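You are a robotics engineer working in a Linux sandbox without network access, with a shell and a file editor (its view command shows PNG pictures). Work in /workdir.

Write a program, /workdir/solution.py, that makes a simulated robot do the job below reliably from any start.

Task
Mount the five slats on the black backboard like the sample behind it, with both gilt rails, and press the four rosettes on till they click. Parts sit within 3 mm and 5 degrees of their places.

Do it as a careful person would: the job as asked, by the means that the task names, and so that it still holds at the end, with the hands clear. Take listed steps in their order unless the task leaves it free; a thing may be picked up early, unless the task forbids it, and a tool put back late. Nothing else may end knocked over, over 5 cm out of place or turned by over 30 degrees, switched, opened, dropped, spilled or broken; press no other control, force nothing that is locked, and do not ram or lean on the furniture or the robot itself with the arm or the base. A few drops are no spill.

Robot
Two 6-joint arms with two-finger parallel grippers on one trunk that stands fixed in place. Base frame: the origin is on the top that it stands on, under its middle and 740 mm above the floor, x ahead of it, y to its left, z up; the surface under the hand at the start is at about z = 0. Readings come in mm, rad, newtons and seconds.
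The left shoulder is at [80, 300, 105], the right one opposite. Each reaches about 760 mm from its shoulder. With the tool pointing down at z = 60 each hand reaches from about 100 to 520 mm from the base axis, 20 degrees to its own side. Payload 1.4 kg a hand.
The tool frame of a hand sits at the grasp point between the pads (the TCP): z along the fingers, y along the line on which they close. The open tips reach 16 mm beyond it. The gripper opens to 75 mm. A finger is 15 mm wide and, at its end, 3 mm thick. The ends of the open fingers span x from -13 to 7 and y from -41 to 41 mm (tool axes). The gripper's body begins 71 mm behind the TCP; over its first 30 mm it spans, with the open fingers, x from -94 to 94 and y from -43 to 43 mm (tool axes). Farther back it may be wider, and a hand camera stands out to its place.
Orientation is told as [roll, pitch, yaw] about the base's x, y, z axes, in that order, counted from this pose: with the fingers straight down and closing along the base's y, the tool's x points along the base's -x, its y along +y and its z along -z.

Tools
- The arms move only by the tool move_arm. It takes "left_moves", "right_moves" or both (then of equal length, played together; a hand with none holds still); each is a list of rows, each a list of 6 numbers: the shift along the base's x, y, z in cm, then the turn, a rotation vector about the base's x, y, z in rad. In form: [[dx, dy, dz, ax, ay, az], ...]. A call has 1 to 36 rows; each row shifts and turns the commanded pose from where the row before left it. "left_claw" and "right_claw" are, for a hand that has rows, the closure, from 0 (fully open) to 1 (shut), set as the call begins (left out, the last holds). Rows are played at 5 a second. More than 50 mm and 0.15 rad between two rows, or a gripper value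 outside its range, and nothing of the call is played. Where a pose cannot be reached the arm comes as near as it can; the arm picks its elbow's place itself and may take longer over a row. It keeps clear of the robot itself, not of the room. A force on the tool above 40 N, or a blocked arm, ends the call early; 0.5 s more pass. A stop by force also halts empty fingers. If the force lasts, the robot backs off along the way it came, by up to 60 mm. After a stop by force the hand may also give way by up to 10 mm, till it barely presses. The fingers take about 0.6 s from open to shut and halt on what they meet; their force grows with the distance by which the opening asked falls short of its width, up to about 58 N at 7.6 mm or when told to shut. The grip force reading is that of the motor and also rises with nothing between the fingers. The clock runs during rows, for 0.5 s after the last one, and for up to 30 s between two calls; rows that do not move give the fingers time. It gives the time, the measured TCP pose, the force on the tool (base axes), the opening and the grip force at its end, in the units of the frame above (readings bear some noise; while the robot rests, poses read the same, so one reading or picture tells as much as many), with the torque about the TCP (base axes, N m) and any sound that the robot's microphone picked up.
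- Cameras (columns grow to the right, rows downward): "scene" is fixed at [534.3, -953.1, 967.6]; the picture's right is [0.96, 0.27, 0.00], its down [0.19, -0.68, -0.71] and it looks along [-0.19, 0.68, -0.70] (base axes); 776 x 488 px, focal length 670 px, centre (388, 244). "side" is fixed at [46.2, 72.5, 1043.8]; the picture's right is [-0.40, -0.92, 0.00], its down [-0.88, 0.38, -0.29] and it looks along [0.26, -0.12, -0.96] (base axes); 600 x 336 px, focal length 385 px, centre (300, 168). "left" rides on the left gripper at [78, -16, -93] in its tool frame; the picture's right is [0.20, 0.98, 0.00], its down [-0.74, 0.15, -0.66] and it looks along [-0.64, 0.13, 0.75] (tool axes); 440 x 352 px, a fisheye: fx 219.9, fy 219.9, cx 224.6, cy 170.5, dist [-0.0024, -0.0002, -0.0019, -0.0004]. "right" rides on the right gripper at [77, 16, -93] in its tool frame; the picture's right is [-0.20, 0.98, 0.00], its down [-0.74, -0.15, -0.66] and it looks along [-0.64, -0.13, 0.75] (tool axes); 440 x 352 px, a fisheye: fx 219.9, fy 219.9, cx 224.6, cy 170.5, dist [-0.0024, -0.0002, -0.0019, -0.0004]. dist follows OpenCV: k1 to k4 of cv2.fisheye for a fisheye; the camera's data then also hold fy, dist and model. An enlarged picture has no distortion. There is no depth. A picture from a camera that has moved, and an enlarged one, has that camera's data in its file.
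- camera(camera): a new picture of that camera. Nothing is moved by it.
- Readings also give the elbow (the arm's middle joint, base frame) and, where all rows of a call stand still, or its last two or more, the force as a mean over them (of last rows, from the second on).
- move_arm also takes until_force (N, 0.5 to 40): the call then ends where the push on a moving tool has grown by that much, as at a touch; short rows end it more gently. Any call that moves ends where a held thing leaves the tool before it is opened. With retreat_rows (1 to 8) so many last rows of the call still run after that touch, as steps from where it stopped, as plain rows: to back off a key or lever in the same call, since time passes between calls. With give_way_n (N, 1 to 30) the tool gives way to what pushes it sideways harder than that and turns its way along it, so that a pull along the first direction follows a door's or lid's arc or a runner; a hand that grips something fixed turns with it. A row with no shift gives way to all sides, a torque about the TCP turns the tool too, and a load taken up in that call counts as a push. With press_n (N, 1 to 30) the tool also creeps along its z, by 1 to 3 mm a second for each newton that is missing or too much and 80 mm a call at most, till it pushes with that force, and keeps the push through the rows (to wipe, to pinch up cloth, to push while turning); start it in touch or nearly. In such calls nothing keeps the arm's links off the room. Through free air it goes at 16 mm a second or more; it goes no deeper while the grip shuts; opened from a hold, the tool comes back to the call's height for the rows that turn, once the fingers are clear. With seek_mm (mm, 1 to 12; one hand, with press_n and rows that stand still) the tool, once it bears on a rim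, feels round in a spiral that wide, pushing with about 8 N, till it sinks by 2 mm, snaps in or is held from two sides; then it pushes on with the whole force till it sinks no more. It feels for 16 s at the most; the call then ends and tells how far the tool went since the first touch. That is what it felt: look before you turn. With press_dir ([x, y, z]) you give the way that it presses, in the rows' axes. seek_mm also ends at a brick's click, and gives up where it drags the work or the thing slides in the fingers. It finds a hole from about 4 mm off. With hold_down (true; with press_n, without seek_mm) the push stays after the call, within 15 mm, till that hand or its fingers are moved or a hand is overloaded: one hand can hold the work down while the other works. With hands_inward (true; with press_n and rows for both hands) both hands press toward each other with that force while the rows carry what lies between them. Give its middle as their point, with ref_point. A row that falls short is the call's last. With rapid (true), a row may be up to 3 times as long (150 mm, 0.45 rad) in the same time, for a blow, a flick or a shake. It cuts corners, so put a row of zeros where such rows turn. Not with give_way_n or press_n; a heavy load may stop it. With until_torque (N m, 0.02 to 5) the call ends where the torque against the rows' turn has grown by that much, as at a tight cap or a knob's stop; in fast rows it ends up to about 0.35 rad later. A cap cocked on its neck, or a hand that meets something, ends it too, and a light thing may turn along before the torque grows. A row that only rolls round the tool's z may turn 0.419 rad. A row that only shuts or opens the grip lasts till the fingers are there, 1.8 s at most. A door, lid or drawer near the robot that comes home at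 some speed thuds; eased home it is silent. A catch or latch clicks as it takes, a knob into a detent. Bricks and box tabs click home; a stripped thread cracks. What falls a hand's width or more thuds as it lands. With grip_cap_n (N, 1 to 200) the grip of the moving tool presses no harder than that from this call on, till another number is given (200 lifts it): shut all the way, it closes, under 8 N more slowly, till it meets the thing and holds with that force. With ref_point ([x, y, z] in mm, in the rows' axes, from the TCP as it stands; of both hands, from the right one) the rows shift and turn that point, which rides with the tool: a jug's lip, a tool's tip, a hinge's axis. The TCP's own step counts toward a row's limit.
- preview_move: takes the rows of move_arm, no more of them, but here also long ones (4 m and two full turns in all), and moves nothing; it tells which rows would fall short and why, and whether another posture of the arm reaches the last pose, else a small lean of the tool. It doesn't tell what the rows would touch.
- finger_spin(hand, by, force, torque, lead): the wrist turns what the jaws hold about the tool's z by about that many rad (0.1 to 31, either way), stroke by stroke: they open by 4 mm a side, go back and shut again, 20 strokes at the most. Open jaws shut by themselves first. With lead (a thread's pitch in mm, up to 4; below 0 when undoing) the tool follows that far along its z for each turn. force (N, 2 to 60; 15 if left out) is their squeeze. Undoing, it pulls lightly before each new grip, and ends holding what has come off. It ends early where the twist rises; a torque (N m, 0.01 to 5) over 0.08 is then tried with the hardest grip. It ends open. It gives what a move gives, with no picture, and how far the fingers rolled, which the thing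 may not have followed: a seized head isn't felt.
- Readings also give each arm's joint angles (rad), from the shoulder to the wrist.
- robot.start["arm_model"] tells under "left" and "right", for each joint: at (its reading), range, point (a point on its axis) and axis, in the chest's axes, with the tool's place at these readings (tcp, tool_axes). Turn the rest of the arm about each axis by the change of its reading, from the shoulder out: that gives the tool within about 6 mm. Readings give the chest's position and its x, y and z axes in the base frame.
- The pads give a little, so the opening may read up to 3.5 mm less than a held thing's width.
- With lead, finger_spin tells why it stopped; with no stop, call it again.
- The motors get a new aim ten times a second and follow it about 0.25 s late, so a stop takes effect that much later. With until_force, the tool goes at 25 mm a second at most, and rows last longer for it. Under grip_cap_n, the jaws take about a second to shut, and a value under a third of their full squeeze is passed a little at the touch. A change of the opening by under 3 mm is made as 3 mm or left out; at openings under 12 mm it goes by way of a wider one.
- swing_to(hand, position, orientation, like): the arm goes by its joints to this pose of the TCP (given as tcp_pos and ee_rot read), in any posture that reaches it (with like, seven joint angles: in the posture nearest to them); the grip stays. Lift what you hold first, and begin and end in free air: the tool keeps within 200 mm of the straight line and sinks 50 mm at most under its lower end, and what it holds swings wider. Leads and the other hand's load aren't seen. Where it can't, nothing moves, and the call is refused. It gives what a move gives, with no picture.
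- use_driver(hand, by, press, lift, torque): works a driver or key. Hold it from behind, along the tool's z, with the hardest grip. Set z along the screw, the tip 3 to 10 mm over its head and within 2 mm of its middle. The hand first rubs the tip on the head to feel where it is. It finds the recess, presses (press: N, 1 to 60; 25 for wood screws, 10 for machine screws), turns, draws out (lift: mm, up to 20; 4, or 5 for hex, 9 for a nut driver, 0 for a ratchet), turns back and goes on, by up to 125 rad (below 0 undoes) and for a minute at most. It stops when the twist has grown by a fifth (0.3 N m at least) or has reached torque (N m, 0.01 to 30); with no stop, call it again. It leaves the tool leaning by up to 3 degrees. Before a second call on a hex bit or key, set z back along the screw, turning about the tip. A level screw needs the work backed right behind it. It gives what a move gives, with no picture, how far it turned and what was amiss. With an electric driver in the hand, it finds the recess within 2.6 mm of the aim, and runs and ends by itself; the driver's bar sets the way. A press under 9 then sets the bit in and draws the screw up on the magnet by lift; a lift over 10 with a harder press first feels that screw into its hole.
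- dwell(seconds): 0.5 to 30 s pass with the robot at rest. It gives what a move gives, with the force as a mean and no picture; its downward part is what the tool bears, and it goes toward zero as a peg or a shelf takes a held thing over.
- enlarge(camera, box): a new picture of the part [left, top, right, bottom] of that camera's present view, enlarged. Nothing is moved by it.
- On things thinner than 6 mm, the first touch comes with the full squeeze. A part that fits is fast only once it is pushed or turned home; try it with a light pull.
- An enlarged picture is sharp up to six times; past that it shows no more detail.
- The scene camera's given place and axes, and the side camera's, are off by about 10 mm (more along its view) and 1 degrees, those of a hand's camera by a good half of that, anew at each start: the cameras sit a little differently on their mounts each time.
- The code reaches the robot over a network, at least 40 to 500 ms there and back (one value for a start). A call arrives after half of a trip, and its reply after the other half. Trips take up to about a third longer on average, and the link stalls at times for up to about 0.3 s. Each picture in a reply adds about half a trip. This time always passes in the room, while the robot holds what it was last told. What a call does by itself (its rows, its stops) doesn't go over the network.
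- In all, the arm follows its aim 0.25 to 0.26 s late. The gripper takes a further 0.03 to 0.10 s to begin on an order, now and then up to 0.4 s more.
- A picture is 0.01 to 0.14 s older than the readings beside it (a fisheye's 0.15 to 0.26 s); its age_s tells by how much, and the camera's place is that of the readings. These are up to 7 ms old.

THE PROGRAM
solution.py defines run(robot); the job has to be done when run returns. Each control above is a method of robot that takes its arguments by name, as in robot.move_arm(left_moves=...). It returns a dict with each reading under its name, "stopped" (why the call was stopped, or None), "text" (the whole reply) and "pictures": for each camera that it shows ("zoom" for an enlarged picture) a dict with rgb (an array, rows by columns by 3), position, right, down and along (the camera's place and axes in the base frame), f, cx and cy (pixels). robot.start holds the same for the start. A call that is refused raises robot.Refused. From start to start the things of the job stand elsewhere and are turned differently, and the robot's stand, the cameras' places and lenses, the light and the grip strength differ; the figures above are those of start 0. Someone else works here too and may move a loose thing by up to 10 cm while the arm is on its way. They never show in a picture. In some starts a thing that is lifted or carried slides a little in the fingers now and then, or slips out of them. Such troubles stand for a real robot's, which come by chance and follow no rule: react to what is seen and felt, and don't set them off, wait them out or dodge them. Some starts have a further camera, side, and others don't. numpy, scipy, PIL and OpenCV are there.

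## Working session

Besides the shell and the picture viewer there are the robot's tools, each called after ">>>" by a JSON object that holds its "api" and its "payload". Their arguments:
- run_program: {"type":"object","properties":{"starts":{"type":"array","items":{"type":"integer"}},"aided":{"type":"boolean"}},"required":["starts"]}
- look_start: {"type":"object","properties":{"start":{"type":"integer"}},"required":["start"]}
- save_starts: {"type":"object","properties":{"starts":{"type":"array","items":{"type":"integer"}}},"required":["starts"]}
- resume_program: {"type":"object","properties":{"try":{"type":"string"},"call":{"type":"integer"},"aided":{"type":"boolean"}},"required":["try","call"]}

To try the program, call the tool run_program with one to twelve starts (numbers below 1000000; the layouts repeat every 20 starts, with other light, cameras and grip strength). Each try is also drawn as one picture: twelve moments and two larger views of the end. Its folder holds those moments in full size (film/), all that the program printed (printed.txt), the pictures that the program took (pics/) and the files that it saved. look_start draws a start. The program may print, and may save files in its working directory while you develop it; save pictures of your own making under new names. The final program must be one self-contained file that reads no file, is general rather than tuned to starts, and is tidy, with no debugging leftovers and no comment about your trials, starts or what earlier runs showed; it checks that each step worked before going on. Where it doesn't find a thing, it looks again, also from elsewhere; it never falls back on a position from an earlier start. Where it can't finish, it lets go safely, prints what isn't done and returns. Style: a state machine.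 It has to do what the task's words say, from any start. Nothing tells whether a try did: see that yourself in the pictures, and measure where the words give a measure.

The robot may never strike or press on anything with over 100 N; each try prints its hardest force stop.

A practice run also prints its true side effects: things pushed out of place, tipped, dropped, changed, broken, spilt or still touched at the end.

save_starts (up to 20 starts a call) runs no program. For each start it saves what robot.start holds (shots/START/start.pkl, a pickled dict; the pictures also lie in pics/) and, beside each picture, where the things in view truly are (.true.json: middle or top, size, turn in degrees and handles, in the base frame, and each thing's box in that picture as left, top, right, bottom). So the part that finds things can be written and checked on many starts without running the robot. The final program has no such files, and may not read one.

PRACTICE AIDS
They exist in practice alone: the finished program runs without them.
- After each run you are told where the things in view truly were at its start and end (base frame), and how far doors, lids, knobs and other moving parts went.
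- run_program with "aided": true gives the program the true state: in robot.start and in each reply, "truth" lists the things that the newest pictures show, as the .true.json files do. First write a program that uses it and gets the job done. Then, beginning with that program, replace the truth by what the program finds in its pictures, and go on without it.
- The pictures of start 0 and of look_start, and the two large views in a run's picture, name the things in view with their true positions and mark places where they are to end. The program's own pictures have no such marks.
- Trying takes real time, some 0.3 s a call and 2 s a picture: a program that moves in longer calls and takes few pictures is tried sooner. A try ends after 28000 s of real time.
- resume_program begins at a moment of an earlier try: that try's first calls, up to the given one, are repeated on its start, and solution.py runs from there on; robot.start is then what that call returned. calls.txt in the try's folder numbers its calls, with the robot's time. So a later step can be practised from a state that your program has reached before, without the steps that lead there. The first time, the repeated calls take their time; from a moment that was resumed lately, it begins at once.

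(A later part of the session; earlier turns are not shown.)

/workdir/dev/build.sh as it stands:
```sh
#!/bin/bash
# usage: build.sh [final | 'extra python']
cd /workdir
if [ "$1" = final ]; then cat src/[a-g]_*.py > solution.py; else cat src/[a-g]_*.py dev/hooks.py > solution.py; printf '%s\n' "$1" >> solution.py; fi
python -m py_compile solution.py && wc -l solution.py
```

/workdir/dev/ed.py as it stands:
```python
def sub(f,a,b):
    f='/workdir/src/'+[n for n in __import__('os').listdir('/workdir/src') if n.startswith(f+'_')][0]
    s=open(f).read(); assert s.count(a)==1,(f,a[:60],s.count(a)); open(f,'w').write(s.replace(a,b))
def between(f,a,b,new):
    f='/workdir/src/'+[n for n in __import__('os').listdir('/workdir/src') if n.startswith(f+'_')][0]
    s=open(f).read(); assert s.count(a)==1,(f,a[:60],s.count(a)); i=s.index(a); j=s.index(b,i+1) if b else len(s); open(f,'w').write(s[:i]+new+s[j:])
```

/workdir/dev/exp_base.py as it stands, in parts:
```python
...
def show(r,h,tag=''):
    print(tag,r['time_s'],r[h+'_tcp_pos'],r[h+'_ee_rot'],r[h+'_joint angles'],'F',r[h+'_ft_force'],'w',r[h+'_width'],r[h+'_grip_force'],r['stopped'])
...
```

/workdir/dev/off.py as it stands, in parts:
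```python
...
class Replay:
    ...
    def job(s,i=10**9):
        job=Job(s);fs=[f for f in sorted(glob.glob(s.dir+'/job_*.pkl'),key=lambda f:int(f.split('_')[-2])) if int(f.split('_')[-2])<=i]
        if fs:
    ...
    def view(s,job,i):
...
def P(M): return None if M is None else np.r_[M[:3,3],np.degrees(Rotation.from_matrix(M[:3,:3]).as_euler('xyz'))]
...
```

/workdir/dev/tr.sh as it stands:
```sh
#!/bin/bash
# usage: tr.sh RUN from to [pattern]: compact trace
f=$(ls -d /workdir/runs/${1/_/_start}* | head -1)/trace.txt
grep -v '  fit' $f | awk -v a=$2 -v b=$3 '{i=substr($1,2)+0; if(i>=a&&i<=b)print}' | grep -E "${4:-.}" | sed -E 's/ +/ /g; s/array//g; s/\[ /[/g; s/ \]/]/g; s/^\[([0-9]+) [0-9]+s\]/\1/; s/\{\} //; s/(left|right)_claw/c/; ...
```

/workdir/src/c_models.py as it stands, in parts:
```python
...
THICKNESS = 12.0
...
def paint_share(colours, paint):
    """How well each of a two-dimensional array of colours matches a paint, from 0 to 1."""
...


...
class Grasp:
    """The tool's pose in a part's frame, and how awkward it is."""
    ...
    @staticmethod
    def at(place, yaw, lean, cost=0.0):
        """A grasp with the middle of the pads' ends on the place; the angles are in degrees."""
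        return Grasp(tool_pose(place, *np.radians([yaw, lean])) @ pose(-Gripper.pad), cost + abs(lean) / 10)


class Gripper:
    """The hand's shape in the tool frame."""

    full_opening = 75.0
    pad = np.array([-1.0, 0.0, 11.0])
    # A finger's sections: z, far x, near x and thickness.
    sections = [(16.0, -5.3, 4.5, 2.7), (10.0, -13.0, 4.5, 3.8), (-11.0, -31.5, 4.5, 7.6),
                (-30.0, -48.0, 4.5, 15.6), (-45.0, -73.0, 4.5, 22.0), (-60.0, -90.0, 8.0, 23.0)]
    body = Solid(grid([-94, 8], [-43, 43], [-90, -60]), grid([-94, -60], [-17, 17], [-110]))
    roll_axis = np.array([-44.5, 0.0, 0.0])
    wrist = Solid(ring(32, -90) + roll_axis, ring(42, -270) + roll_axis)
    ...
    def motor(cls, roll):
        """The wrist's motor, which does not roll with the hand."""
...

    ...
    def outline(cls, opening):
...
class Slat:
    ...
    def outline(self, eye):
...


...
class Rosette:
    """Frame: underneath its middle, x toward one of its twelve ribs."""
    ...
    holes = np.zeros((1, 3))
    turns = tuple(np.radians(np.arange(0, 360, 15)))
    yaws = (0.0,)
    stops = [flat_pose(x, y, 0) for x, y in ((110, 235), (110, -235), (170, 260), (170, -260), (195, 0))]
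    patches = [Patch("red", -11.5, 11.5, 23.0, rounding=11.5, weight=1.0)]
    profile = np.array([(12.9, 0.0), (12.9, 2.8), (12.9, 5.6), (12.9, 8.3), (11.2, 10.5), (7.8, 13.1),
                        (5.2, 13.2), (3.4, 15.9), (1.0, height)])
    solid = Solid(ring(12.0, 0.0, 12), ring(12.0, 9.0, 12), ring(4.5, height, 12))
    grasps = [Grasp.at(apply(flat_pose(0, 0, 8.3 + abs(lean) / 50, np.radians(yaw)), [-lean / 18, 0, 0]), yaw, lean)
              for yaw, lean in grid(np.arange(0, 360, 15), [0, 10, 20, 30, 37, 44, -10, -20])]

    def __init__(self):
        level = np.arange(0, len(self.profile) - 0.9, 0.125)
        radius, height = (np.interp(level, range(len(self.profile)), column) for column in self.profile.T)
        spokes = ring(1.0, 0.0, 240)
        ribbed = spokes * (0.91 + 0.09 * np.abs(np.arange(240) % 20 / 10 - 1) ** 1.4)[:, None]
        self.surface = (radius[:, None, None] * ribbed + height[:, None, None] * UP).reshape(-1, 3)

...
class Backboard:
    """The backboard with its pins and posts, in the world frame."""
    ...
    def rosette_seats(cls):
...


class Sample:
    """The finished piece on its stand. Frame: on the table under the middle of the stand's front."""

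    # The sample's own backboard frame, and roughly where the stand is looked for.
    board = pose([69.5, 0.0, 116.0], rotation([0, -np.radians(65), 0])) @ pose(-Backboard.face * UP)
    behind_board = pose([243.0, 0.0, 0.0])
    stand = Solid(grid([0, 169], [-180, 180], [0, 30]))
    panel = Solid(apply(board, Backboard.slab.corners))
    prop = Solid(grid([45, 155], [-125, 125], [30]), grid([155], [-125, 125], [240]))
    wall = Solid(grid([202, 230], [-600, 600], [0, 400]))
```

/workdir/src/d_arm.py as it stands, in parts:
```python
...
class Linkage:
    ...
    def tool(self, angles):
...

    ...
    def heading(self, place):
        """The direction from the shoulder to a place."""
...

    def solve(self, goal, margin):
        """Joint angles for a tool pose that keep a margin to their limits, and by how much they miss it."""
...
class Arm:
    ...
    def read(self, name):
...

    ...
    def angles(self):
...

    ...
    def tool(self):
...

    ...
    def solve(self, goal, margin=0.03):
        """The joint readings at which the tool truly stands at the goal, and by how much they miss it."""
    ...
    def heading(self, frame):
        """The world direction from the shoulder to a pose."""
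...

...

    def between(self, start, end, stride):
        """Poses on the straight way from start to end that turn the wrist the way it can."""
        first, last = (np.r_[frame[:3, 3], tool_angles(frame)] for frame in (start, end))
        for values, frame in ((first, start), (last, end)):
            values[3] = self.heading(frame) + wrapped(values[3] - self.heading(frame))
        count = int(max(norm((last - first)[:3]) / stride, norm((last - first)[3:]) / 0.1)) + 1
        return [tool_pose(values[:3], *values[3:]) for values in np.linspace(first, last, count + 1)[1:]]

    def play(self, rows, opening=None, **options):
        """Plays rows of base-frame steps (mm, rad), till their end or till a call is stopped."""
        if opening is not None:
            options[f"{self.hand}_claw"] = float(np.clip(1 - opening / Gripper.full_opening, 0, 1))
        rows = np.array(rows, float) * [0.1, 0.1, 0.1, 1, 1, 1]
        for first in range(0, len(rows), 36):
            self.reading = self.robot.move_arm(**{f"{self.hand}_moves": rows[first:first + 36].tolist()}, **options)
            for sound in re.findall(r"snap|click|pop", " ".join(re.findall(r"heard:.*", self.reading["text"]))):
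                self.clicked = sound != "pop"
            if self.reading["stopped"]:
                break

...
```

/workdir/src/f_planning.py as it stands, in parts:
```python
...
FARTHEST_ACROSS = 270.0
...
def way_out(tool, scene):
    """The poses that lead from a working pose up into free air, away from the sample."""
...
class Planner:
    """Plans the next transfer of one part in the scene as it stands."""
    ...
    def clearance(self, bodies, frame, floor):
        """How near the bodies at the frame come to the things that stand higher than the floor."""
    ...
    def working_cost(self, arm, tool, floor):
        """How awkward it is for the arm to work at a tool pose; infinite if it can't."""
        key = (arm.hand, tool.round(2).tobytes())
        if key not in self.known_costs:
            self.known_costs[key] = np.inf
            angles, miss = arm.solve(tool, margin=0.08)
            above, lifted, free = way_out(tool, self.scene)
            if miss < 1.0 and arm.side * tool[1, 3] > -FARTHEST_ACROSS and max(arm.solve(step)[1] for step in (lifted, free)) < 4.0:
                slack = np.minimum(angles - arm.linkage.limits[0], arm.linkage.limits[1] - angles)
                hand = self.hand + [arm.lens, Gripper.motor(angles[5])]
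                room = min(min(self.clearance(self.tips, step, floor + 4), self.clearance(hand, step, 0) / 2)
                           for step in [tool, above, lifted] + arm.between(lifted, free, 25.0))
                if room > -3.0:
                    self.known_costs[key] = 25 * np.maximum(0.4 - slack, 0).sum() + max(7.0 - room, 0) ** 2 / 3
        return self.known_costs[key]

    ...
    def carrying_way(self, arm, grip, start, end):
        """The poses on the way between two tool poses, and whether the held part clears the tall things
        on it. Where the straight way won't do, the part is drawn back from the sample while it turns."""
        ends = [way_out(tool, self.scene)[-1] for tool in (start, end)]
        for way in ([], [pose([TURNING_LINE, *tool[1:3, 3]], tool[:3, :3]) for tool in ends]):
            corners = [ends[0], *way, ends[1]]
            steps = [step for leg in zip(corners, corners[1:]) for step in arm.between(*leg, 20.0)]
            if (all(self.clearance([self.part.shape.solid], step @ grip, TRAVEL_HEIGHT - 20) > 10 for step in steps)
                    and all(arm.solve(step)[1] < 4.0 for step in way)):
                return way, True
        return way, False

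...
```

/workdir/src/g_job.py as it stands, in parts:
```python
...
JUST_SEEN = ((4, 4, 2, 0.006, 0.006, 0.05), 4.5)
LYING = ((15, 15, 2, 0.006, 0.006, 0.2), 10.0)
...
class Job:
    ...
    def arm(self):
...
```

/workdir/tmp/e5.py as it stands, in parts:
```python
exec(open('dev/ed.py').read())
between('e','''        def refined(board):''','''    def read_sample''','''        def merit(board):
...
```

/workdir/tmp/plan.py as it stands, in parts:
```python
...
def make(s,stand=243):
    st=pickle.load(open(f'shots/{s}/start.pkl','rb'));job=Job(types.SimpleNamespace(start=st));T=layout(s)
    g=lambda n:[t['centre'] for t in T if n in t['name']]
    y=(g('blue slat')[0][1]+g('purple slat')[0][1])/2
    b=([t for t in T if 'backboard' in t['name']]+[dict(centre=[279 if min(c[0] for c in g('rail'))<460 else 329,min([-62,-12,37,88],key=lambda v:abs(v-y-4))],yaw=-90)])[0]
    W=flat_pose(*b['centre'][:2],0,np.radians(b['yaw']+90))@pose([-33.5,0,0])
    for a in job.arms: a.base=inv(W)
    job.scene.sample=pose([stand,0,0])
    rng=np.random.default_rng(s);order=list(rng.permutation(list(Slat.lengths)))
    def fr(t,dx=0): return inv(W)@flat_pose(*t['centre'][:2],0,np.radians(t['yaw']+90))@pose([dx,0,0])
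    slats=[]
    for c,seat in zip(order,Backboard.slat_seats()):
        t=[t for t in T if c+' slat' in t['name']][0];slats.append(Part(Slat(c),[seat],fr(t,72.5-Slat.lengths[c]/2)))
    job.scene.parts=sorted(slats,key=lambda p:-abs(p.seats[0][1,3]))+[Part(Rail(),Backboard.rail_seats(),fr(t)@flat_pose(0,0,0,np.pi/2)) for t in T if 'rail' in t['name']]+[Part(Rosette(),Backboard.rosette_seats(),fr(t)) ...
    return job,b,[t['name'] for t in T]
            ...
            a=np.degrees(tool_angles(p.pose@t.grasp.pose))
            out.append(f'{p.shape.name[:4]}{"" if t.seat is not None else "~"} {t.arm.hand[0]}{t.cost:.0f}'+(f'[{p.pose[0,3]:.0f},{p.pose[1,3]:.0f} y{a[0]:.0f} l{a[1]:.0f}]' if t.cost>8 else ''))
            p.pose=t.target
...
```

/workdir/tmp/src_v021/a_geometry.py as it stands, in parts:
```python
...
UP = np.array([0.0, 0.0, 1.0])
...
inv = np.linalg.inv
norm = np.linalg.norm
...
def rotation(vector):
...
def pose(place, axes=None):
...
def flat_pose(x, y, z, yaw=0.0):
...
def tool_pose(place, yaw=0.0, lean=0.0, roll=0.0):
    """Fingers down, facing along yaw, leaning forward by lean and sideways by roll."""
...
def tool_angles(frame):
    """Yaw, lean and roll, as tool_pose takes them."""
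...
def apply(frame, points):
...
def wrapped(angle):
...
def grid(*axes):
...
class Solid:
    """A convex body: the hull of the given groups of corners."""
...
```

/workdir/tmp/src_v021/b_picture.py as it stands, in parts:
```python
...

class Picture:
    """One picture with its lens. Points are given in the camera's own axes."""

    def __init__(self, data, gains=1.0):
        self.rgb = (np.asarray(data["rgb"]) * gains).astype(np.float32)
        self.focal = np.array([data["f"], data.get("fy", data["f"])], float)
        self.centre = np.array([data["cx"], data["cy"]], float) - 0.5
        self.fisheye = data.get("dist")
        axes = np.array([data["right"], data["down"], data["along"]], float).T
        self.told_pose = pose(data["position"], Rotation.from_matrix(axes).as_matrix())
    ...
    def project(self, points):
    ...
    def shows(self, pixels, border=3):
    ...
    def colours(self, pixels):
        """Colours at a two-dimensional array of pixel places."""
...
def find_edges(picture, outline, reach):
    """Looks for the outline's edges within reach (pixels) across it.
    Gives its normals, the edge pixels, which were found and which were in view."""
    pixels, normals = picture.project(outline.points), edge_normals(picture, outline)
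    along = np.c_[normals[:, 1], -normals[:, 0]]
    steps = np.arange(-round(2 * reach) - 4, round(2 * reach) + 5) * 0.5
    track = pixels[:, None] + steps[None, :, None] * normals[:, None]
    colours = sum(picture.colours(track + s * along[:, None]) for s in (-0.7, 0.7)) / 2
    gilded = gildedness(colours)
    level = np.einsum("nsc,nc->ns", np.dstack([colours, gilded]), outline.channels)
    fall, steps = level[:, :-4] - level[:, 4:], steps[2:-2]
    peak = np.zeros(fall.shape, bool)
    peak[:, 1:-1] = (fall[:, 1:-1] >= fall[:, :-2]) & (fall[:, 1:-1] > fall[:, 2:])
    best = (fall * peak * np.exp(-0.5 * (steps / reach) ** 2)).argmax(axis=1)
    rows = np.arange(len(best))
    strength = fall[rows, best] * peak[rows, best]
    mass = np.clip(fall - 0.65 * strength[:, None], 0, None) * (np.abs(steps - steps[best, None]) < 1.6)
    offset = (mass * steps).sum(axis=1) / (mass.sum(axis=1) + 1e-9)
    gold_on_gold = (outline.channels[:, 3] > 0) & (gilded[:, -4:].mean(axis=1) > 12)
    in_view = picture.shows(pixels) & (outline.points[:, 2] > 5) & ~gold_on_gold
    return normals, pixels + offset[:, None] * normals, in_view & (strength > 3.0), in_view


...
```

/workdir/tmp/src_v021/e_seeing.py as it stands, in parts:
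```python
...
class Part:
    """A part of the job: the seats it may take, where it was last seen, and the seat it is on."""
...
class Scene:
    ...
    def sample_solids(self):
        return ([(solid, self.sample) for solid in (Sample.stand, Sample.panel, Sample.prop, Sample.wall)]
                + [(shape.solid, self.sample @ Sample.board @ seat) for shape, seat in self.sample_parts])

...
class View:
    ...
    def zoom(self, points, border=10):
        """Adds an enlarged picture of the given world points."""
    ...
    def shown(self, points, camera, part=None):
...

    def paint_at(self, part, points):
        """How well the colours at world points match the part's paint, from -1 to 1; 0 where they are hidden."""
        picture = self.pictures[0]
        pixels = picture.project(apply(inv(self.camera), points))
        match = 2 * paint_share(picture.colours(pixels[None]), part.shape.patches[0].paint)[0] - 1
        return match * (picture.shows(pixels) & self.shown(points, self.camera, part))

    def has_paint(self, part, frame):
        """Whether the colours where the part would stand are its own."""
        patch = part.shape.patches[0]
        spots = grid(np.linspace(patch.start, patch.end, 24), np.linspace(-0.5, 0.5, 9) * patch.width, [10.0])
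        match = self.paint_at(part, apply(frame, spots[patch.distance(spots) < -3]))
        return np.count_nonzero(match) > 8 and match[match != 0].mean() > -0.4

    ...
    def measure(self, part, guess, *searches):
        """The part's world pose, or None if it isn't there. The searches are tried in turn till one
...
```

View /workdir/tmp/o.png

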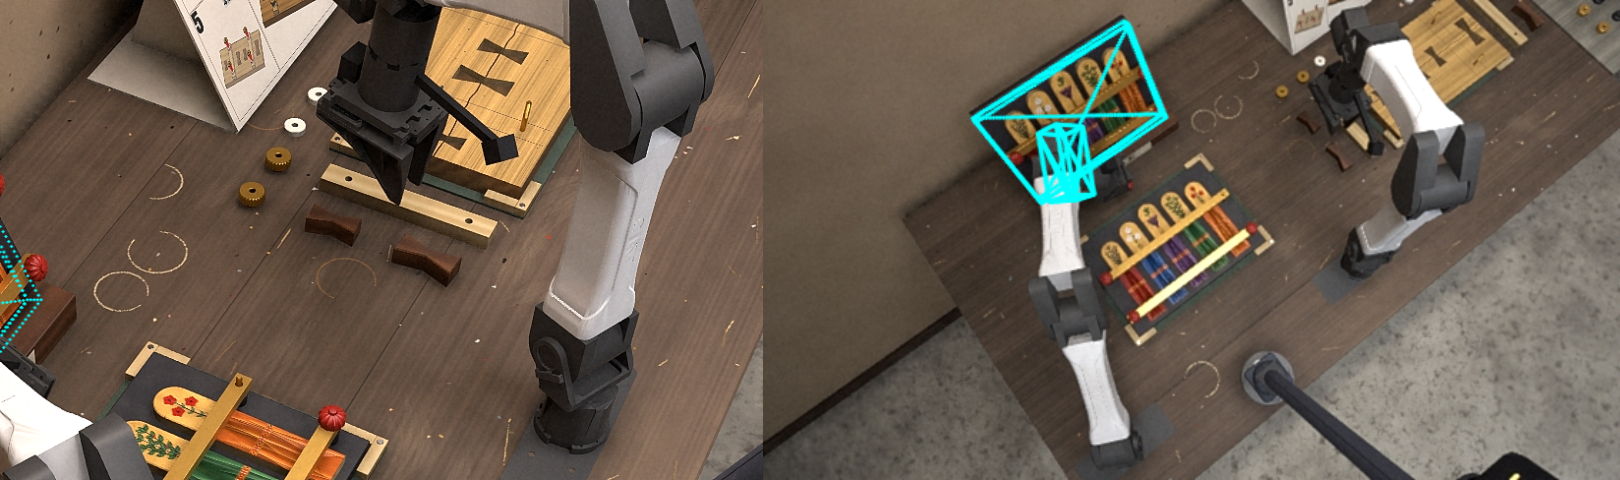

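```bash
cd /workdir && cat > tmp/dk.py <<'P'
exec(open('dev/off.py').read())
for run,i,g in [('022_402',303,(346.9,193.5)),('022_402',311,(346.9,193.5)),('022_254',359,(344.5,198))]:
    R=Replay(run);job=R.job(i)
    while R.L[i][0]!='camera': i+=1
    v=R.view(job,i);part=min([p for p in job.scene.parts if p.shape.pressed],key=lambda p:norm(p.pose[:2,3]-g));guess=flat_pose(*g,0)
    v.zoom(apply(guess,part.shape.details[0]))
    spots=grid(range(-8,9,4),range(-8,9,4),[8])
    for p in v.pictures:
        c=p.colours(p.project(apply(inv(v.camera)@guess,spots))[None]);print(run,i,np.median(c[0],axis=0),np.median(cv2.cvtColor(c,cv2.COLOR_RGB2HSV)[0],axis=0),paint_share(c,'red').mean())
    _f=v.fit;sup=[]
    def f(*a):
        r=_f(*a);sup.append((round(r.support,2),int(r.count)));return r
    v.fit=f
    print(P(v.measure(part,guess,JUST_SEEN,LYING)),sup)
P
python tmp/dk.py
```

```text
022_402 303 [16.24  3.63  2.19] [ 6.67  0.86 16.24] 0.3076108
022_402 303 [40.03  9.75  5.26] [ 9.4   0.84 40.03] 0.87105834
None [(np.float64(0.54), 129), (np.float64(0.51), 122), (np.float64(0.51), 122), (np.float64(0.52), 126), (np.float64(0.54), 130), (np.float64(0.53), 128)]
022_402 311 [19.25  3.92  2.08] [ 5.74  0.87 19.25] 0.5472274
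022_402 311 [34.29  9.38  4.82] [ 9.12  0.85 34.29] 0.8665423
[347.08 191.02  -0.13   0.05  -0.03  -8.22] [(np.float64(0.61), 137), (np.float64(0.63), 143), (np.float64(0.65), 147), (np.float64(0.66), 147), (np.float64(0.6), 136), (np.float64(0.67), 149)]
022_254 359 [18.21  4.31  2.88] [ 5.89  0.85 18.21] 0.45930865
022_254 359 [55.33 19.44 12.86] [ 9.    0.76 55.33] 0.8861754
[344.65 198.69   1.12   0.05  -0.01 -11.95] [(np.float64(0.55), 132), (np.float64(0.54), 130), (np.float64(0.55), 133), (np.float64(0.55), 132), (np.float64(0.56), 135), (np.float64(0.54), 130)]
```

```bash
cd /workdir && python - <<'P'
exec(open('dev/ed.py').read())
sub('b','''class Picture:
''','''TOO_DARK = 22.0


class Picture:
''')
sub('b','''(outline.points[:, 2] > 5) & ~gold_on_gold''','''(outline.points[:, 2] > 5) & (colours.max(axis=(1, 2)) > TOO_DARK) & ~gold_on_gold''')
between('e','''    def paint_at(self''','''    def has_paint(self''','''    def paint_at(self, part, points):
        """How well the colours at world points match the part's paint, from -1 to 1; 0 where they don't show."""
        colours = np.zeros(points.shape)
        for picture in self.pictures:
            pixels = picture.project(apply(inv(self.camera), points))
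            colours = np.where(picture.shows(pixels)[:, None], picture.colours(pixels[None])[0], colours)
        match = 2 * paint_share(colours[None], part.shape.patches[0].paint)[0] - 1
        return match * (colours.max(axis=1) > TOO_DARK) * self.shown(points, self.camera, part)

''')
sub('c','''    prop = Solid(''','''    slats = Solid(apply(board, grid([-73, 134], [-128, 128], [Backboard.face, Backboard.face + THICKNESS])))
    prop = Solid(''')
sub('e','''(Sample.stand, Sample.panel, Sample.prop, Sample.wall)''','''Sample.solids''')
sub('c','''    wall = Solid(grid([202, 230], [-600, 600], [0, 400]))
''','''    wall = Solid(grid([202, 230], [-600, 600], [0, 400]))
    solids = (stand, panel, slats, prop, wall)
''')
between('f','''            if miss < 1.0 and''','''        return self.known_costs[key]''','''            reaches = miss < 1.0 and max(arm.solve(step)[1] for step in (lifted, free)) < 4.0
            if reaches and arm.side * tool[1, 3] > -FARTHEST_ACROSS:
                steps = [tool, above, lifted] + arm.between(lifted, free, 25.0)
                hand = self.hand + [arm.lens, Gripper.motor(angles[5])]
                tips_room = min(self.clearance(self.tips, step, floor + 4) for step in steps)
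                hand_room = min(self.clearance(hand, step, 0) for step in steps)
                if tips_room > -3.0 and hand_room > 2.0:
                    slack = np.minimum(angles - arm.linkage.limits[0], arm.linkage.limits[1] - angles)
                    squeeze = max(7.0 - tips_room, 7.0 - hand_room / 2, 0)
                    self.known_costs[key] = 25 * np.maximum(0.4 - slack, 0).sum() + squeeze ** 2 / 3
''')
P
python tmp/dk.py | grep -v '^022'; cat tmp/r6.py | head -30
```

```text
[346.76 191.73   0.06   0.01  -0.04  -0.37] [(np.float64(0.73), 81), (np.float64(0.69), 78), (np.float64(0.73), 82), (np.float64(0.77), 86), (np.float64(0.71), 77), (np.float64(0.79), 89)]
[347.08 191.03  -0.12   0.04  -0.02  -8.21] [(np.float64(0.66), 88), (np.float64(0.64), 90), (np.float64(0.72), 95), (np.float64(0.71), 97), (np.float64(0.63), 85), (np.float64(0.7), 95)]
[345.41 197.94   0.87   0.03  -0.02   1.63] [(np.float64(0.63), 110), (np.float64(0.62), 112), (np.float64(0.63), 113), (np.float64(0.62), 111), (np.float64(0.62), 112), (np.float64(0.62), 110)]
exec(open('/workdir/tmp/railbench.py').read())
_fo=fit_outline;sup=[]
def fit_outline(*a,**k):
    f=_fo(*a,**k);sup.append(int(100*f.support));return f
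np.set_printoptions(precision=1)
by={}
for o,job,part,v in views():
    g=o['found'];st=o['state'];del sup[:]
    if st=='RELEASE' and abs(g[2,3]-32)<6: g=flat_pose(np.sign(g[0,3])*47.5,0,32,np.sign(yaw_of(g))*np.pi/2)
    if st in('APPROACH','GRASP') and g[2,3]<10: g=flat_pose(*g[:2,3],0,yaw_of(g))
    S_={'APPROACH':(LYING,TUMBLED),'GRASP':(JUST_SEEN,LYING),'RELEASE':(JUST_SEEN,LYING,TUMBLED)}.get(st,((Rail.doubt_in_fingers,4.5),SLID))
    f=v.measure(part,g,*S_);d=None if f is None else P(inv(g)@f)
    by.setdefault((st,'second' if abs(g[0,3]-47)<10 else ''),[]).append(sup[0])
    if f is None or np.abs(d[:3]).max()>2.5 or sup[0]<60: print(o['run'],o['i'],st,P(g)[:3],d,sup)
for k,x in by.items(): print(k,len(x),np.percentile(x,[0,10,50]))
```

```bash
cd /workdir && cat > dev/plans.sh <<'E'
#!/bin/bash
cd /workdir
(timeout 570 python tmp/plan.py 0 1 2 3 4 5 6 7 8 9 > tmp/p1.txt 2>&1 &  timeout 570 python tmp/plan.py 10 11 12 13 14 15 16 17 18 19 > tmp/p2.txt 2>&1; wait); cat tmp/p1.txt tmp/p2.txt | sed -E 's/\[[-0-9., ]+\] -90(.0)? //; s/(red |blue|purp|gree|oran) /s/g; s/(red |blue|purp|gree|oran)~ /s~/g; s/gilt /g/g; s/rose~ /o~/g; s/rose /o/g; s/; / /g' | cut -c1-230
E
chmod +x dev/plans.sh; dev/plans.sh
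```

```text
0 sr5 sl3 sl3 sr3 sl7 gl1 gr0 ol0 ol2 o~r4 or0 or7 29s
1 sl2 sl2 sr5 sr3 sl3 gl0 gr1 o~l10[308,193 y-86 l44] ol0 ol0 o~r4 or0 or2 26s
2 sr5 sl8 sl3 sr3 sl3 gl1 gr0 oNONE at [348. 193.] ol1 or8 or3 25s
3 sl2 sr2 sr5 s~l0 sr3 sl4 gl1 gr0 o~l4 ol0 ol2 or2 or7 36s
4 sr2 s~l2 sr2 sl4 sr14[-69,209 y-4 l20] sr3 gl0 gr0 o~l4 ol0 o~l3 ol0 or4 o~r11[318,-199 y61 l44] or0 46s
5 sl2 sr6 sl3 sr3 sl4 gl1 gr0 o~l4 ol0 ol2 o~r3 or0 o~r6 ol6 63s
6 sr6 s~l1 sr2 sl4 sl6 sr3 gl0 gr0 ol2 ol2 o~r4 or0 or0 34s
7 sl4 sl2 s~r1 sl3 sl3 sl3 gl5 gr1 ol8 oNONE at [362. 201.] o~r4 or0 o~r5 ol2 53s
8 sl2 s~l1 sr2 sr3 sr3 sl5 gl1 gr0 o~l11[294,194 y-74 l44] ol0 ol5 or0 or5 23s
9 sl2 sl8 sl3 sr6 sr6 gl1 gr2 o~l4 ol0 ol2 o~r4 or0 o~r5 ol2 51s
10 sl2 sr2 sl6 sl3 sl3 gl2 gr1 ol0 ol2 oNONE at [ 336. -199.] or2 12s
11 sl2 sr2 sl3 s~l0 sr3 sr3 gl0 gr1 ol2 ol2 or7 o~r4 ol6 53s
12 sl7 sr4 sl7 sl3 sl3 gl0 gr3 o~l4 ol0 ol0 o~r3 or0 or2 33s
13 s~r1 sl2 sl8 sl8 sl4 sl3 gl1 gr1 o~l12[336,206 y-52 l44] ol0 ol0 o~r3 or0 or2 33s
14 sl2 sr2 sr5 sl5 sl4 gl0 gr0 o~l3 ol0 o~l23[344,198 y-63 l44] ol0 o~r4 or0 or2 37s
15 s~r0 sl2 sl2 s~r1 sl3 sl3 s~l0 sr6 gl0 gr2 ol2 ol5 o~r10[270,-193 y88 l44] o~l4 ol0 o~r5 ol2 75s
16 s~r0 sl2 sr2 sl3 sl14[-56,300 y-1 l-10] sl3 gl1 gr0 ol5 o~l4 ol0 or2 or3 28s
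17 sl2 s~l5 sr2 sr3 sr12[-75,204 y2 l10] sr3 gl0 gr0 o~r10[232,141 y3 l37] or0 ol0 o~r4 or0 or6 45s
18 s~r1 sl2 sl2 sl6 sl3 sl4 gl1 gr1 o~l4 ol0 ol6 or0 o~r5 ol2 49s
19 sr3 sl3 sl3 sl5 sr3 gl0 gr3 o~l4 ol0 ol0 or0 or2 18s
```

```bash
cd /workdir && timeout 500 python tmp/r6.py 2>&1 | tail -22 | cut -c1-150
```

```text
020_100 469 APPROACH [ 209.2 -194.     0. ] [43.7 -0.1 -0.5  0.   0.1 -0. ] [59, 99]
020_100 473 GRASP [ 209.8 -193.7    0. ] [43.5  0.  -0.8 -0.  -0.   0. ] [56, 78, 56, 97]
020_100 477 GRASP [ 210.1 -193.5    0. ] [43.7  0.2 -0.9  0.  -0.   0.1] [58, 79, 57, 98]
020_100 494 ALIGN [ 207.5 -189.4    3.6] [34.4  0.   0.   0.   0.  -0. ] [39, 91]
020_100 498 ALIGN [ 209.  -195.6    9.2] None [41, 48, 41, 44]
020_100 502 ALIGN [ 212.2 -196.2   10.5] None [41, 51, 41, 54]
020_100 506 ALIGN [ 236.5 -193.2    9.6] [23.5  0.1 -0.2  0.3  1.  -0.1] [44, 47, 45, 63]
020_100 510 ALIGN [ 234.8 -191.9    4. ] [24.9  0.2  0.2  0.8  0.3 -0. ] [42, 56, 43, 61]
020_100 517 RELEASE [ 223.6 -189.6    1.5] [33.8 -0.1  0.9 -0.   0.1  0.1] [49, 82]
020_189 186 APPROACH [ 197.6 -171.1    0. ] [-2.9  0.1 -2.2 -0.   0.3  0. ] [92]
020_189 246 ALIGN [46.4  2.4 57.6] [-0.1  0.3  1.5  0.7  0.5 -0.1] [56, 93]
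020_189 263 RELEASE [47.5  0.  32. ] [-0.5 -3.3  0.9  0.  -0.   0.9] [65, 65, 75]
('APPROACH', '') 38 [42.  47.7 90.5]
('GRASP', '') 51 [44. 52. 93.]
('ALIGN', '') 53 [38.  47.2 81. ]
('LOWER', '') 13 [55.  67.8 78. ]
('RELEASE', '') 21 [49. 56. 77.]
('ALIGN', 'second') 41 [56. 67. 81.]
('LOWER', 'second') 10 [71.  74.6 76. ]
('RELEASE', 'second') 11 [65. 71. 77.]
('APPROACH', 'second') 2 [82. 82. 82.]
('GRASP', 'second') 1 [75. 75. 75.]
```

```bash
cd /workdir && cat > tmp/gx.py <<'P'
exec(open('tmp/plan.py').read().split("if __name__")[0])
def probe(s,xy):
    job,b,_=make(s)
    part=min([p for p in job.scene.parts if p.shape.pressed],key=lambda p:norm(p.pose[:2,3]-xy))
    job.scene.parts=[p for p in job.scene.parts if p.shape.pressed]
    pl=Planner(job.arms,job.scene,part);arm=job.arms[int(xy[1]<0)];res=[]
    src=pose(part.pose[:3,3])
    for yaw,lean,roll in grid(np.arange(-120,121,15),[-35,-28,-20,0,20,30,37,44,48],[-20,-10,0,10]):
        y,r=yaw*arm.side,roll*arm.side
        place=apply(flat_pose(0,0,8.3+abs(lean)/50,np.radians(y)),[-lean/18,0,0])
        tool=src@tool_pose(place,*np.radians([y,lean,r]))@pose(-Gripper.pad)
        q,miss=arm.solve(tool,.08)
        if miss>1: continue
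        above,lifted,free=way_out(tool,job.scene);m2=max(arm.solve(t)[1] for t in(lifted,free))
        steps=[tool,above,lifted]+arm.between(lifted,free,25.)
        t=min(pl.clearance(pl.tips,x,4) for x in steps)
        if t<-3: continue
        hs=[min(pl.clearance(h,x,0) for x in steps) for h in (pl.hand[:2],pl.hand[2:3],pl.hand[3:],[arm.lens],[Gripper.motor(q[5])])]
        sl=np.minimum(q-arm.linkage.limits[0],arm.linkage.limits[1]-q)
        res.append((min(t+3,min(hs)/1.5),yaw,lean,roll,round(t,1),np.round(hs).tolist(),round(m2,1),round(sl.min(),2),int(sl.argmin())))
    print(s,P(part.pose)[:2])
    for r in sorted(res,key=lambda r:-r[0])[:7]+[r for r in sorted(res,key=lambda r:-r[0]) if r[3]==0][:3]: print('  ',*r[1:])
for s,xy in [(2,(348,193)),(7,(362,201)),(10,(336,-199)),(14,(344,198))]: probe(s,np.array(xy))
P
time python tmp/gx.py
```

```text
2 [348.5 193. ]
   -75.0 48.0 0.0 3.0 [12.0, 10.0, 15.0, 9.0, 15.0] 0.0 0.28 2
   -90.0 44.0 10.0 4.6 [12.0, 7.0, 15.0, 15.0, 15.0] 0.0 0.29 2
   -90.0 48.0 10.0 5.2 [14.0, 13.0, 15.0, 7.0, 15.0] 0.0 0.3 2
   -60.0 48.0 -10.0 1.0 [11.0, 7.0, 15.0, 8.0, 15.0] 0.0 0.28 2
   90.0 -35.0 -10.0 4.2 [6.0, 7.0, 15.0, 9.0, 15.0] 0.0 0.28 2
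   105.0 -28.0 0.0 2.3 [8.0, 15.0, 15.0, 5.0, 15.0] 0.0 0.24 2
   -75.0 48.0 10.0 0.4 [5.0, 5.0, 15.0, 7.0, 15.0] 0.0 0.71 2
   -75.0 48.0 0.0 3.0 [12.0, 10.0, 15.0, 9.0, 15.0] 0.0 0.28 2
   105.0 -28.0 0.0 2.3 [8.0, 15.0, 15.0, 5.0, 15.0] 0.0 0.24 2
   -75.0 44.0 0.0 2.2 [6.0, 4.0, 15.0, 15.0, 15.0] 0.0 0.22 2
7 [361.5 201. ]
   -30.0 48.0 -10.0 2.0 [11.0, 9.0, 15.0, 9.0, 15.0] 0.0 0.4 2
   -15.0 48.0 -20.0 1.4 [10.0, 15.0, 15.0, 7.0, 15.0] 0.0 0.48 2
   -30.0 44.0 -10.0 1.3 [9.0, 9.0, 15.0, 15.0, 15.0] 0.0 0.24 2
   -15.0 44.0 -20.0 1.2 [10.0, 15.0, 15.0, 15.0, 15.0] 0.0 0.33 2
   -15.0 48.0 -10.0 0.4 [5.0, 10.0, 15.0, 9.0, 15.0] 0.0 0.65 2
   0.0 37.0 -20.0 0.3 [5.0, 15.0, 15.0, 15.0, 15.0] 0.0 0.32 2
   -15.0 44.0 -10.0 0.1 [5.0, 10.0, 15.0, 15.0, 15.0] 0.0 0.52 2
   -45.0 48.0 0.0 1.9 [4.0, 1.0, 15.0, 9.0, 15.0] 0.0 0.39 2
   -45.0 44.0 0.0 1.6 [1.0, -2.0, 15.0, 15.0, 15.0] 0.0 0.25 2
   -30.0 48.0 0.0 0.2 [3.0, -2.0, 15.0, 9.0, 15.0] 0.0 0.64 2
10 [ 336.5 -199. ]
   -60.0 48.0 0.0 3.7 [10.0, 10.0, 15.0, 9.0, 15.0] 0.0 0.39 2
   -45.0 48.0 -10.0 3.0 [11.0, 9.0, 15.0, 8.0, 15.0] 0.0 0.4 2
   -75.0 44.0 10.0 4.2 [8.0, 7.0, 15.0, 15.0, 15.0] 0.0 0.33 2
   -30.0 44.0 -20.0 1.5 [13.0, 15.0, 15.0, 15.0, 15.0] 0.0 0.32 2
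   -75.0 48.0 10.0 5.7 [12.0, 13.0, 15.0, 7.0, 15.0] 0.0 0.43 2
   -30.0 48.0 -20.0 1.7 [13.0, 15.0, 15.0, 6.0, 15.0] 0.0 0.48 2
   -30.0 48.0 -10.0 0.0 [7.0, 6.0, 15.0, 8.0, 15.0] 0.0 0.64 2
   -60.0 48.0 0.0 3.7 [10.0, 10.0, 15.0, 9.0, 15.0] 0.0 0.39 2
   -60.0 44.0 0.0 2.6 [4.0, 5.0, 15.0, 15.0, 15.0] 0.0 0.24 2
   -45.0 48.0 0.0 0.5 [3.0, 4.0, 15.0, 9.0, 15.0] 0.0 0.62 2
14 [344.5 198. ]
   -45.0 48.0 -10.0 1.9 [10.0, 7.0, 15.0, 8.0, 15.0] 0.0 0.34 2
   -75.0 48.0 10.0 4.5 [11.0, 10.0, 15.0, 6.0, 15.0] 0.0 0.36 2
   -60.0 48.0 0.0 3.3 [8.0, 6.0, 15.0, 8.0, 15.0] 0.0 0.33 2
   -30.0 48.0 -20.0 0.8 [13.0, 15.0, 15.0, 6.0, 15.0] 0.0 0.42 2
   -30.0 44.0 -20.0 0.5 [13.0, 15.0, 15.0, 15.0, 15.0] 0.0 0.25 2
   -75.0 44.0 10.0 3.8 [5.0, 5.0, 15.0, 15.0, 15.0] 0.0 0.28 2
   -45.0 44.0 -10.0 1.2 [6.0, 4.0, 15.0, 15.0, 15.0] 0.0 0.17 2
   -60.0 48.0 0.0 3.3 [8.0, 6.0, 15.0, 8.0, 15.0] 0.0 0.33 2
   -60.0 44.0 0.0 2.6 [2.0, 1.0, 15.0, 15.0, 15.0] 0.0 0.19 2
   -45.0 48.0 0.0 -0.3 [1.0, -2.0, 15.0, 8.0, 15.0] 0.0 0.62 2
real	0m18.572s
user	0m18.644s
sys	0m0.060s
```

```bash
cd /workdir && python - <<'P'
exec(open('dev/ed.py').read())
between('c','''    def at(place, yaw, lean, cost=0.0):''','''

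class Gripper''','''    def at(place, yaw, lean, roll=0.0, cost=0.0):
        """A grasp with the middle of the pads' ends on the place; the angles are in degrees."""
        tool = tool_pose(place, *np.radians([yaw, lean, roll])) @ pose(-Gripper.pad)
        return Grasp(tool, cost + abs(lean) / 10 + abs(roll) / 4)
''')
between('c','''    grasps = [Grasp.at(apply(flat_pose(0, 0, 8.3''','''
    def __init__(self):
        level''','''    # The steep and the rolled grasps get at a rosette that lies against the sample's stand.
    attitudes = np.vstack([grid([0, 10, 20, 30, 37, -10, -20], [0]), grid([44, 48], [0, 10, -10])])
    grasps = [Grasp.at(rotation(np.radians(yaw) * UP) @ [-lean / 18, 0, 8.3 + abs(lean) / 50], yaw, lean, roll)
              for yaw, (lean, roll) in itertools.product(range(0, 360, 15), attitudes)]
''')
s=open('tmp/plan.py').read()
s=s.replace("Part(Rosette(),Backboard.rosette_seats(),fr(t))","Part(Rosette(),Backboard.rosette_seats(),pose(fr(t)[:3,3]))").replace("l{a[1]:.0f}]","l{a[1]:.0f} r{a[2]:.0f}]")
open('tmp/plan.py','w').write(s)
P
sed -n '/^class Rosette/,/def __init__/p' src/c_models.py | tail -8; W=200 dev/tr.sh 022_254 44 58 | grep -v -E 'register|calib' | cut -c1-170
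```

```text
                        (5.2, 13.2), (3.4, 15.9), (1.0, height)])
    solid = Solid(ring(12.0, 0.0, 12), ring(12.0, 9.0, 12), ring(4.5, height, 12))
    # The steep and the rolled grasps get at a rosette that lies against the sample's stand.
    attitudes = np.vstack([grid([0, 10, 20, 30, 37, -10, -20], [0]), grid([44, 48], [0, 10, -10])])
    grasps = [Grasp.at(rotation(np.radians(yaw) * UP) @ [-lean / 18, 0, 8.3 + abs(lean) / 50], yaw, lean, roll)
              for yaw, (lean, roll) in itertools.product(range(0, 360, 15), attitudes)]

    def __init__(self):
44 board True [0.3 0.6 0.0] [-0.2 0.2 0.0]
45 mv r 24 [349.5, -85.6, 91.6] w 75.0 F [0.7, 0.8, 0.5] 
46 board True [0.5 0.3 0.] [-0.0 0.1 -0.1]
47 mv r 31 [358.8, -114.1, 95.0] w 75.0 F [0.4, 0.2, 0.8] 
48 board True [-0.0 -0.8 1.1] [0.0 -0.3 -0.1]
49 mv r 16 {'c': 0.0} [506.8, -313.4, 95.8] w 75.0 F [1.2, -0.1, 0.5] 
51 mv r 7 [435.2, -311.4, 94.4] w 75.0 F [-0.4, 0.1, -0.8] 
52 mv r 7 {'c': 0.0} [430.3, -312.5, 114.9] w 75.0 F [-2.0, 0.3, -0.9] 
54 mv r 9 {'c': 0.0} [323.1, -305.6, 108.5] w 75.0 F [2.0, -0.3, 0.8] 
56 mv r 10 {'c': 0.0} [201.9, -322.3, 107.4] w 75.0 F [1.8, 0.5, 0.6] 
58 mv r 7 [293.1, -414.7, 102.9] w 75.0 F [-2.0, 1.2, -1.0] 
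58 find red slat [-15. -306. 0. 0. 0. 0.] likeness=86
58 find orange slat [42. 312. 0. 0. 0. 0.] likeness=90
58 find blue slat [-3. 213. 0. 0. 0. 6.] likeness=81
58 find green slat [-63. 381. 0. 0. 0. 6.] likeness=81
58 find purple slat [-6. -219. 0. 0. 0. 0.] likeness=79
58 find gilt rail [203.2 235.6 0. 0. 0. 87.] likeness=95
58 find gilt rail [169.7 -174.0 0. 0. 0. 90.] likeness=81
58 find rosette [259.2 -223.4 0. 0. 0. 0.] likeness=100
58 find rosette [222.2 -269.8 0. 0. 0. 0.] likeness=100
58 find rosette [305.1 251.1 0. 0. 0. 0.] likeness=97
58 find rosette [337.5 205.1 0. 0. 0. 0.] likeness=42
58 CHOOSE 
58 plan red slat ('right', 'pick', ([-7.7 , -306. , 17.4]), ([0., 20., 0.]), 'to', ([0., 108., 20., 0., 0., 0.]), ([0., 20., 0.]), True, 3.3)
58 APPROACH red slat
```

```bash
cd /workdir && python - <<'P'
exec(open('dev/ed.py').read())
between('d','''    def between(self, start''','''    def play(self''','''    def between(self, start, end, stride):
        """Poses on the straight way from start to end that turn the wrist the way it can.
        They lie closer at both ends, so that the soft arm isn't set swinging."""
        first, last = (np.r_[frame[:3, 3], tool_angles(frame)] for frame in (start, end))
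        for values, frame in ((first, start), (last, end)):
            values[3] = self.heading(frame) + wrapped(values[3] - self.heading(frame))
        count = int(1.4 * max(norm((last - first)[:3]) / stride, norm((last - first)[3:]) / 0.1)) + 1
        shares = np.sin(np.arange(1, count + 1) / count * np.pi / 2) ** 2
        return [tool_pose(values[:3], *values[3:]) for values in first + np.outer(shares, last - first)]

''')
sub('f','arm.between(lifted, free, 25.0)','arm.between(lifted, free, 30.0)')
sub('f','arm.between(*leg, 20.0)','arm.between(*leg, 30.0)')
P
(timeout 570 python tmp/plan.py 2 7 1 4 8 > tmp/p1.txt 2>&1 &  timeout 570 python tmp/plan.py 10 14 13 15 17 > tmp/p2.txt 2>&1; wait); cat tmp/p1.txt tmp/p2.txt | sed -E 's/\[[-0-9., ]+\] -90(.0)? .*gilt [lr][0-9]+;//; s/rose~ /o~/g; s/rose /o/g; s/; / /g' | cut -c1-230; dev/build.sh ""
```

```text
2  o~l13[348,193 y-90 l44 r10] ol0 ol1 or6 or3 27s
7  ol8 o~l18[362,201 y-30 l48 r-10] ol0 o~r4 or0 o~r5 ol2 68s
1  o~l8[308,193 y-90 l44 r10] ol0 ol0 or7 or2 39s
4  o~l4 ol0 o~l3 ol0 or3 o~r9[318,-199 y75 l44 r-10] or0 64s
8  o~l8 ol0 ol5 or0 or4 28s
10  ol0 ol2 o~r11[336,-199 y60 l48 r0] or0 o~r5 ol2 42s
14  o~l3 ol0 o~l15[344,198 y-60 l48 r0] ol0 or8[290,-216 y0 l20 r0] or2 53s
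13  o~l11[336,206 y-15 l44 r-10] ol0 ol0 o~r3 or0 or2 47s
15  ol2 ol5 o~r9[270,-193 y90 l44 r-10] ol2 o~r5 ol2 60s
17  o~r9[232,141 y0 l37 r0] or0 ol0 o~r4 or0 or5 40s
1819 solution.py
```

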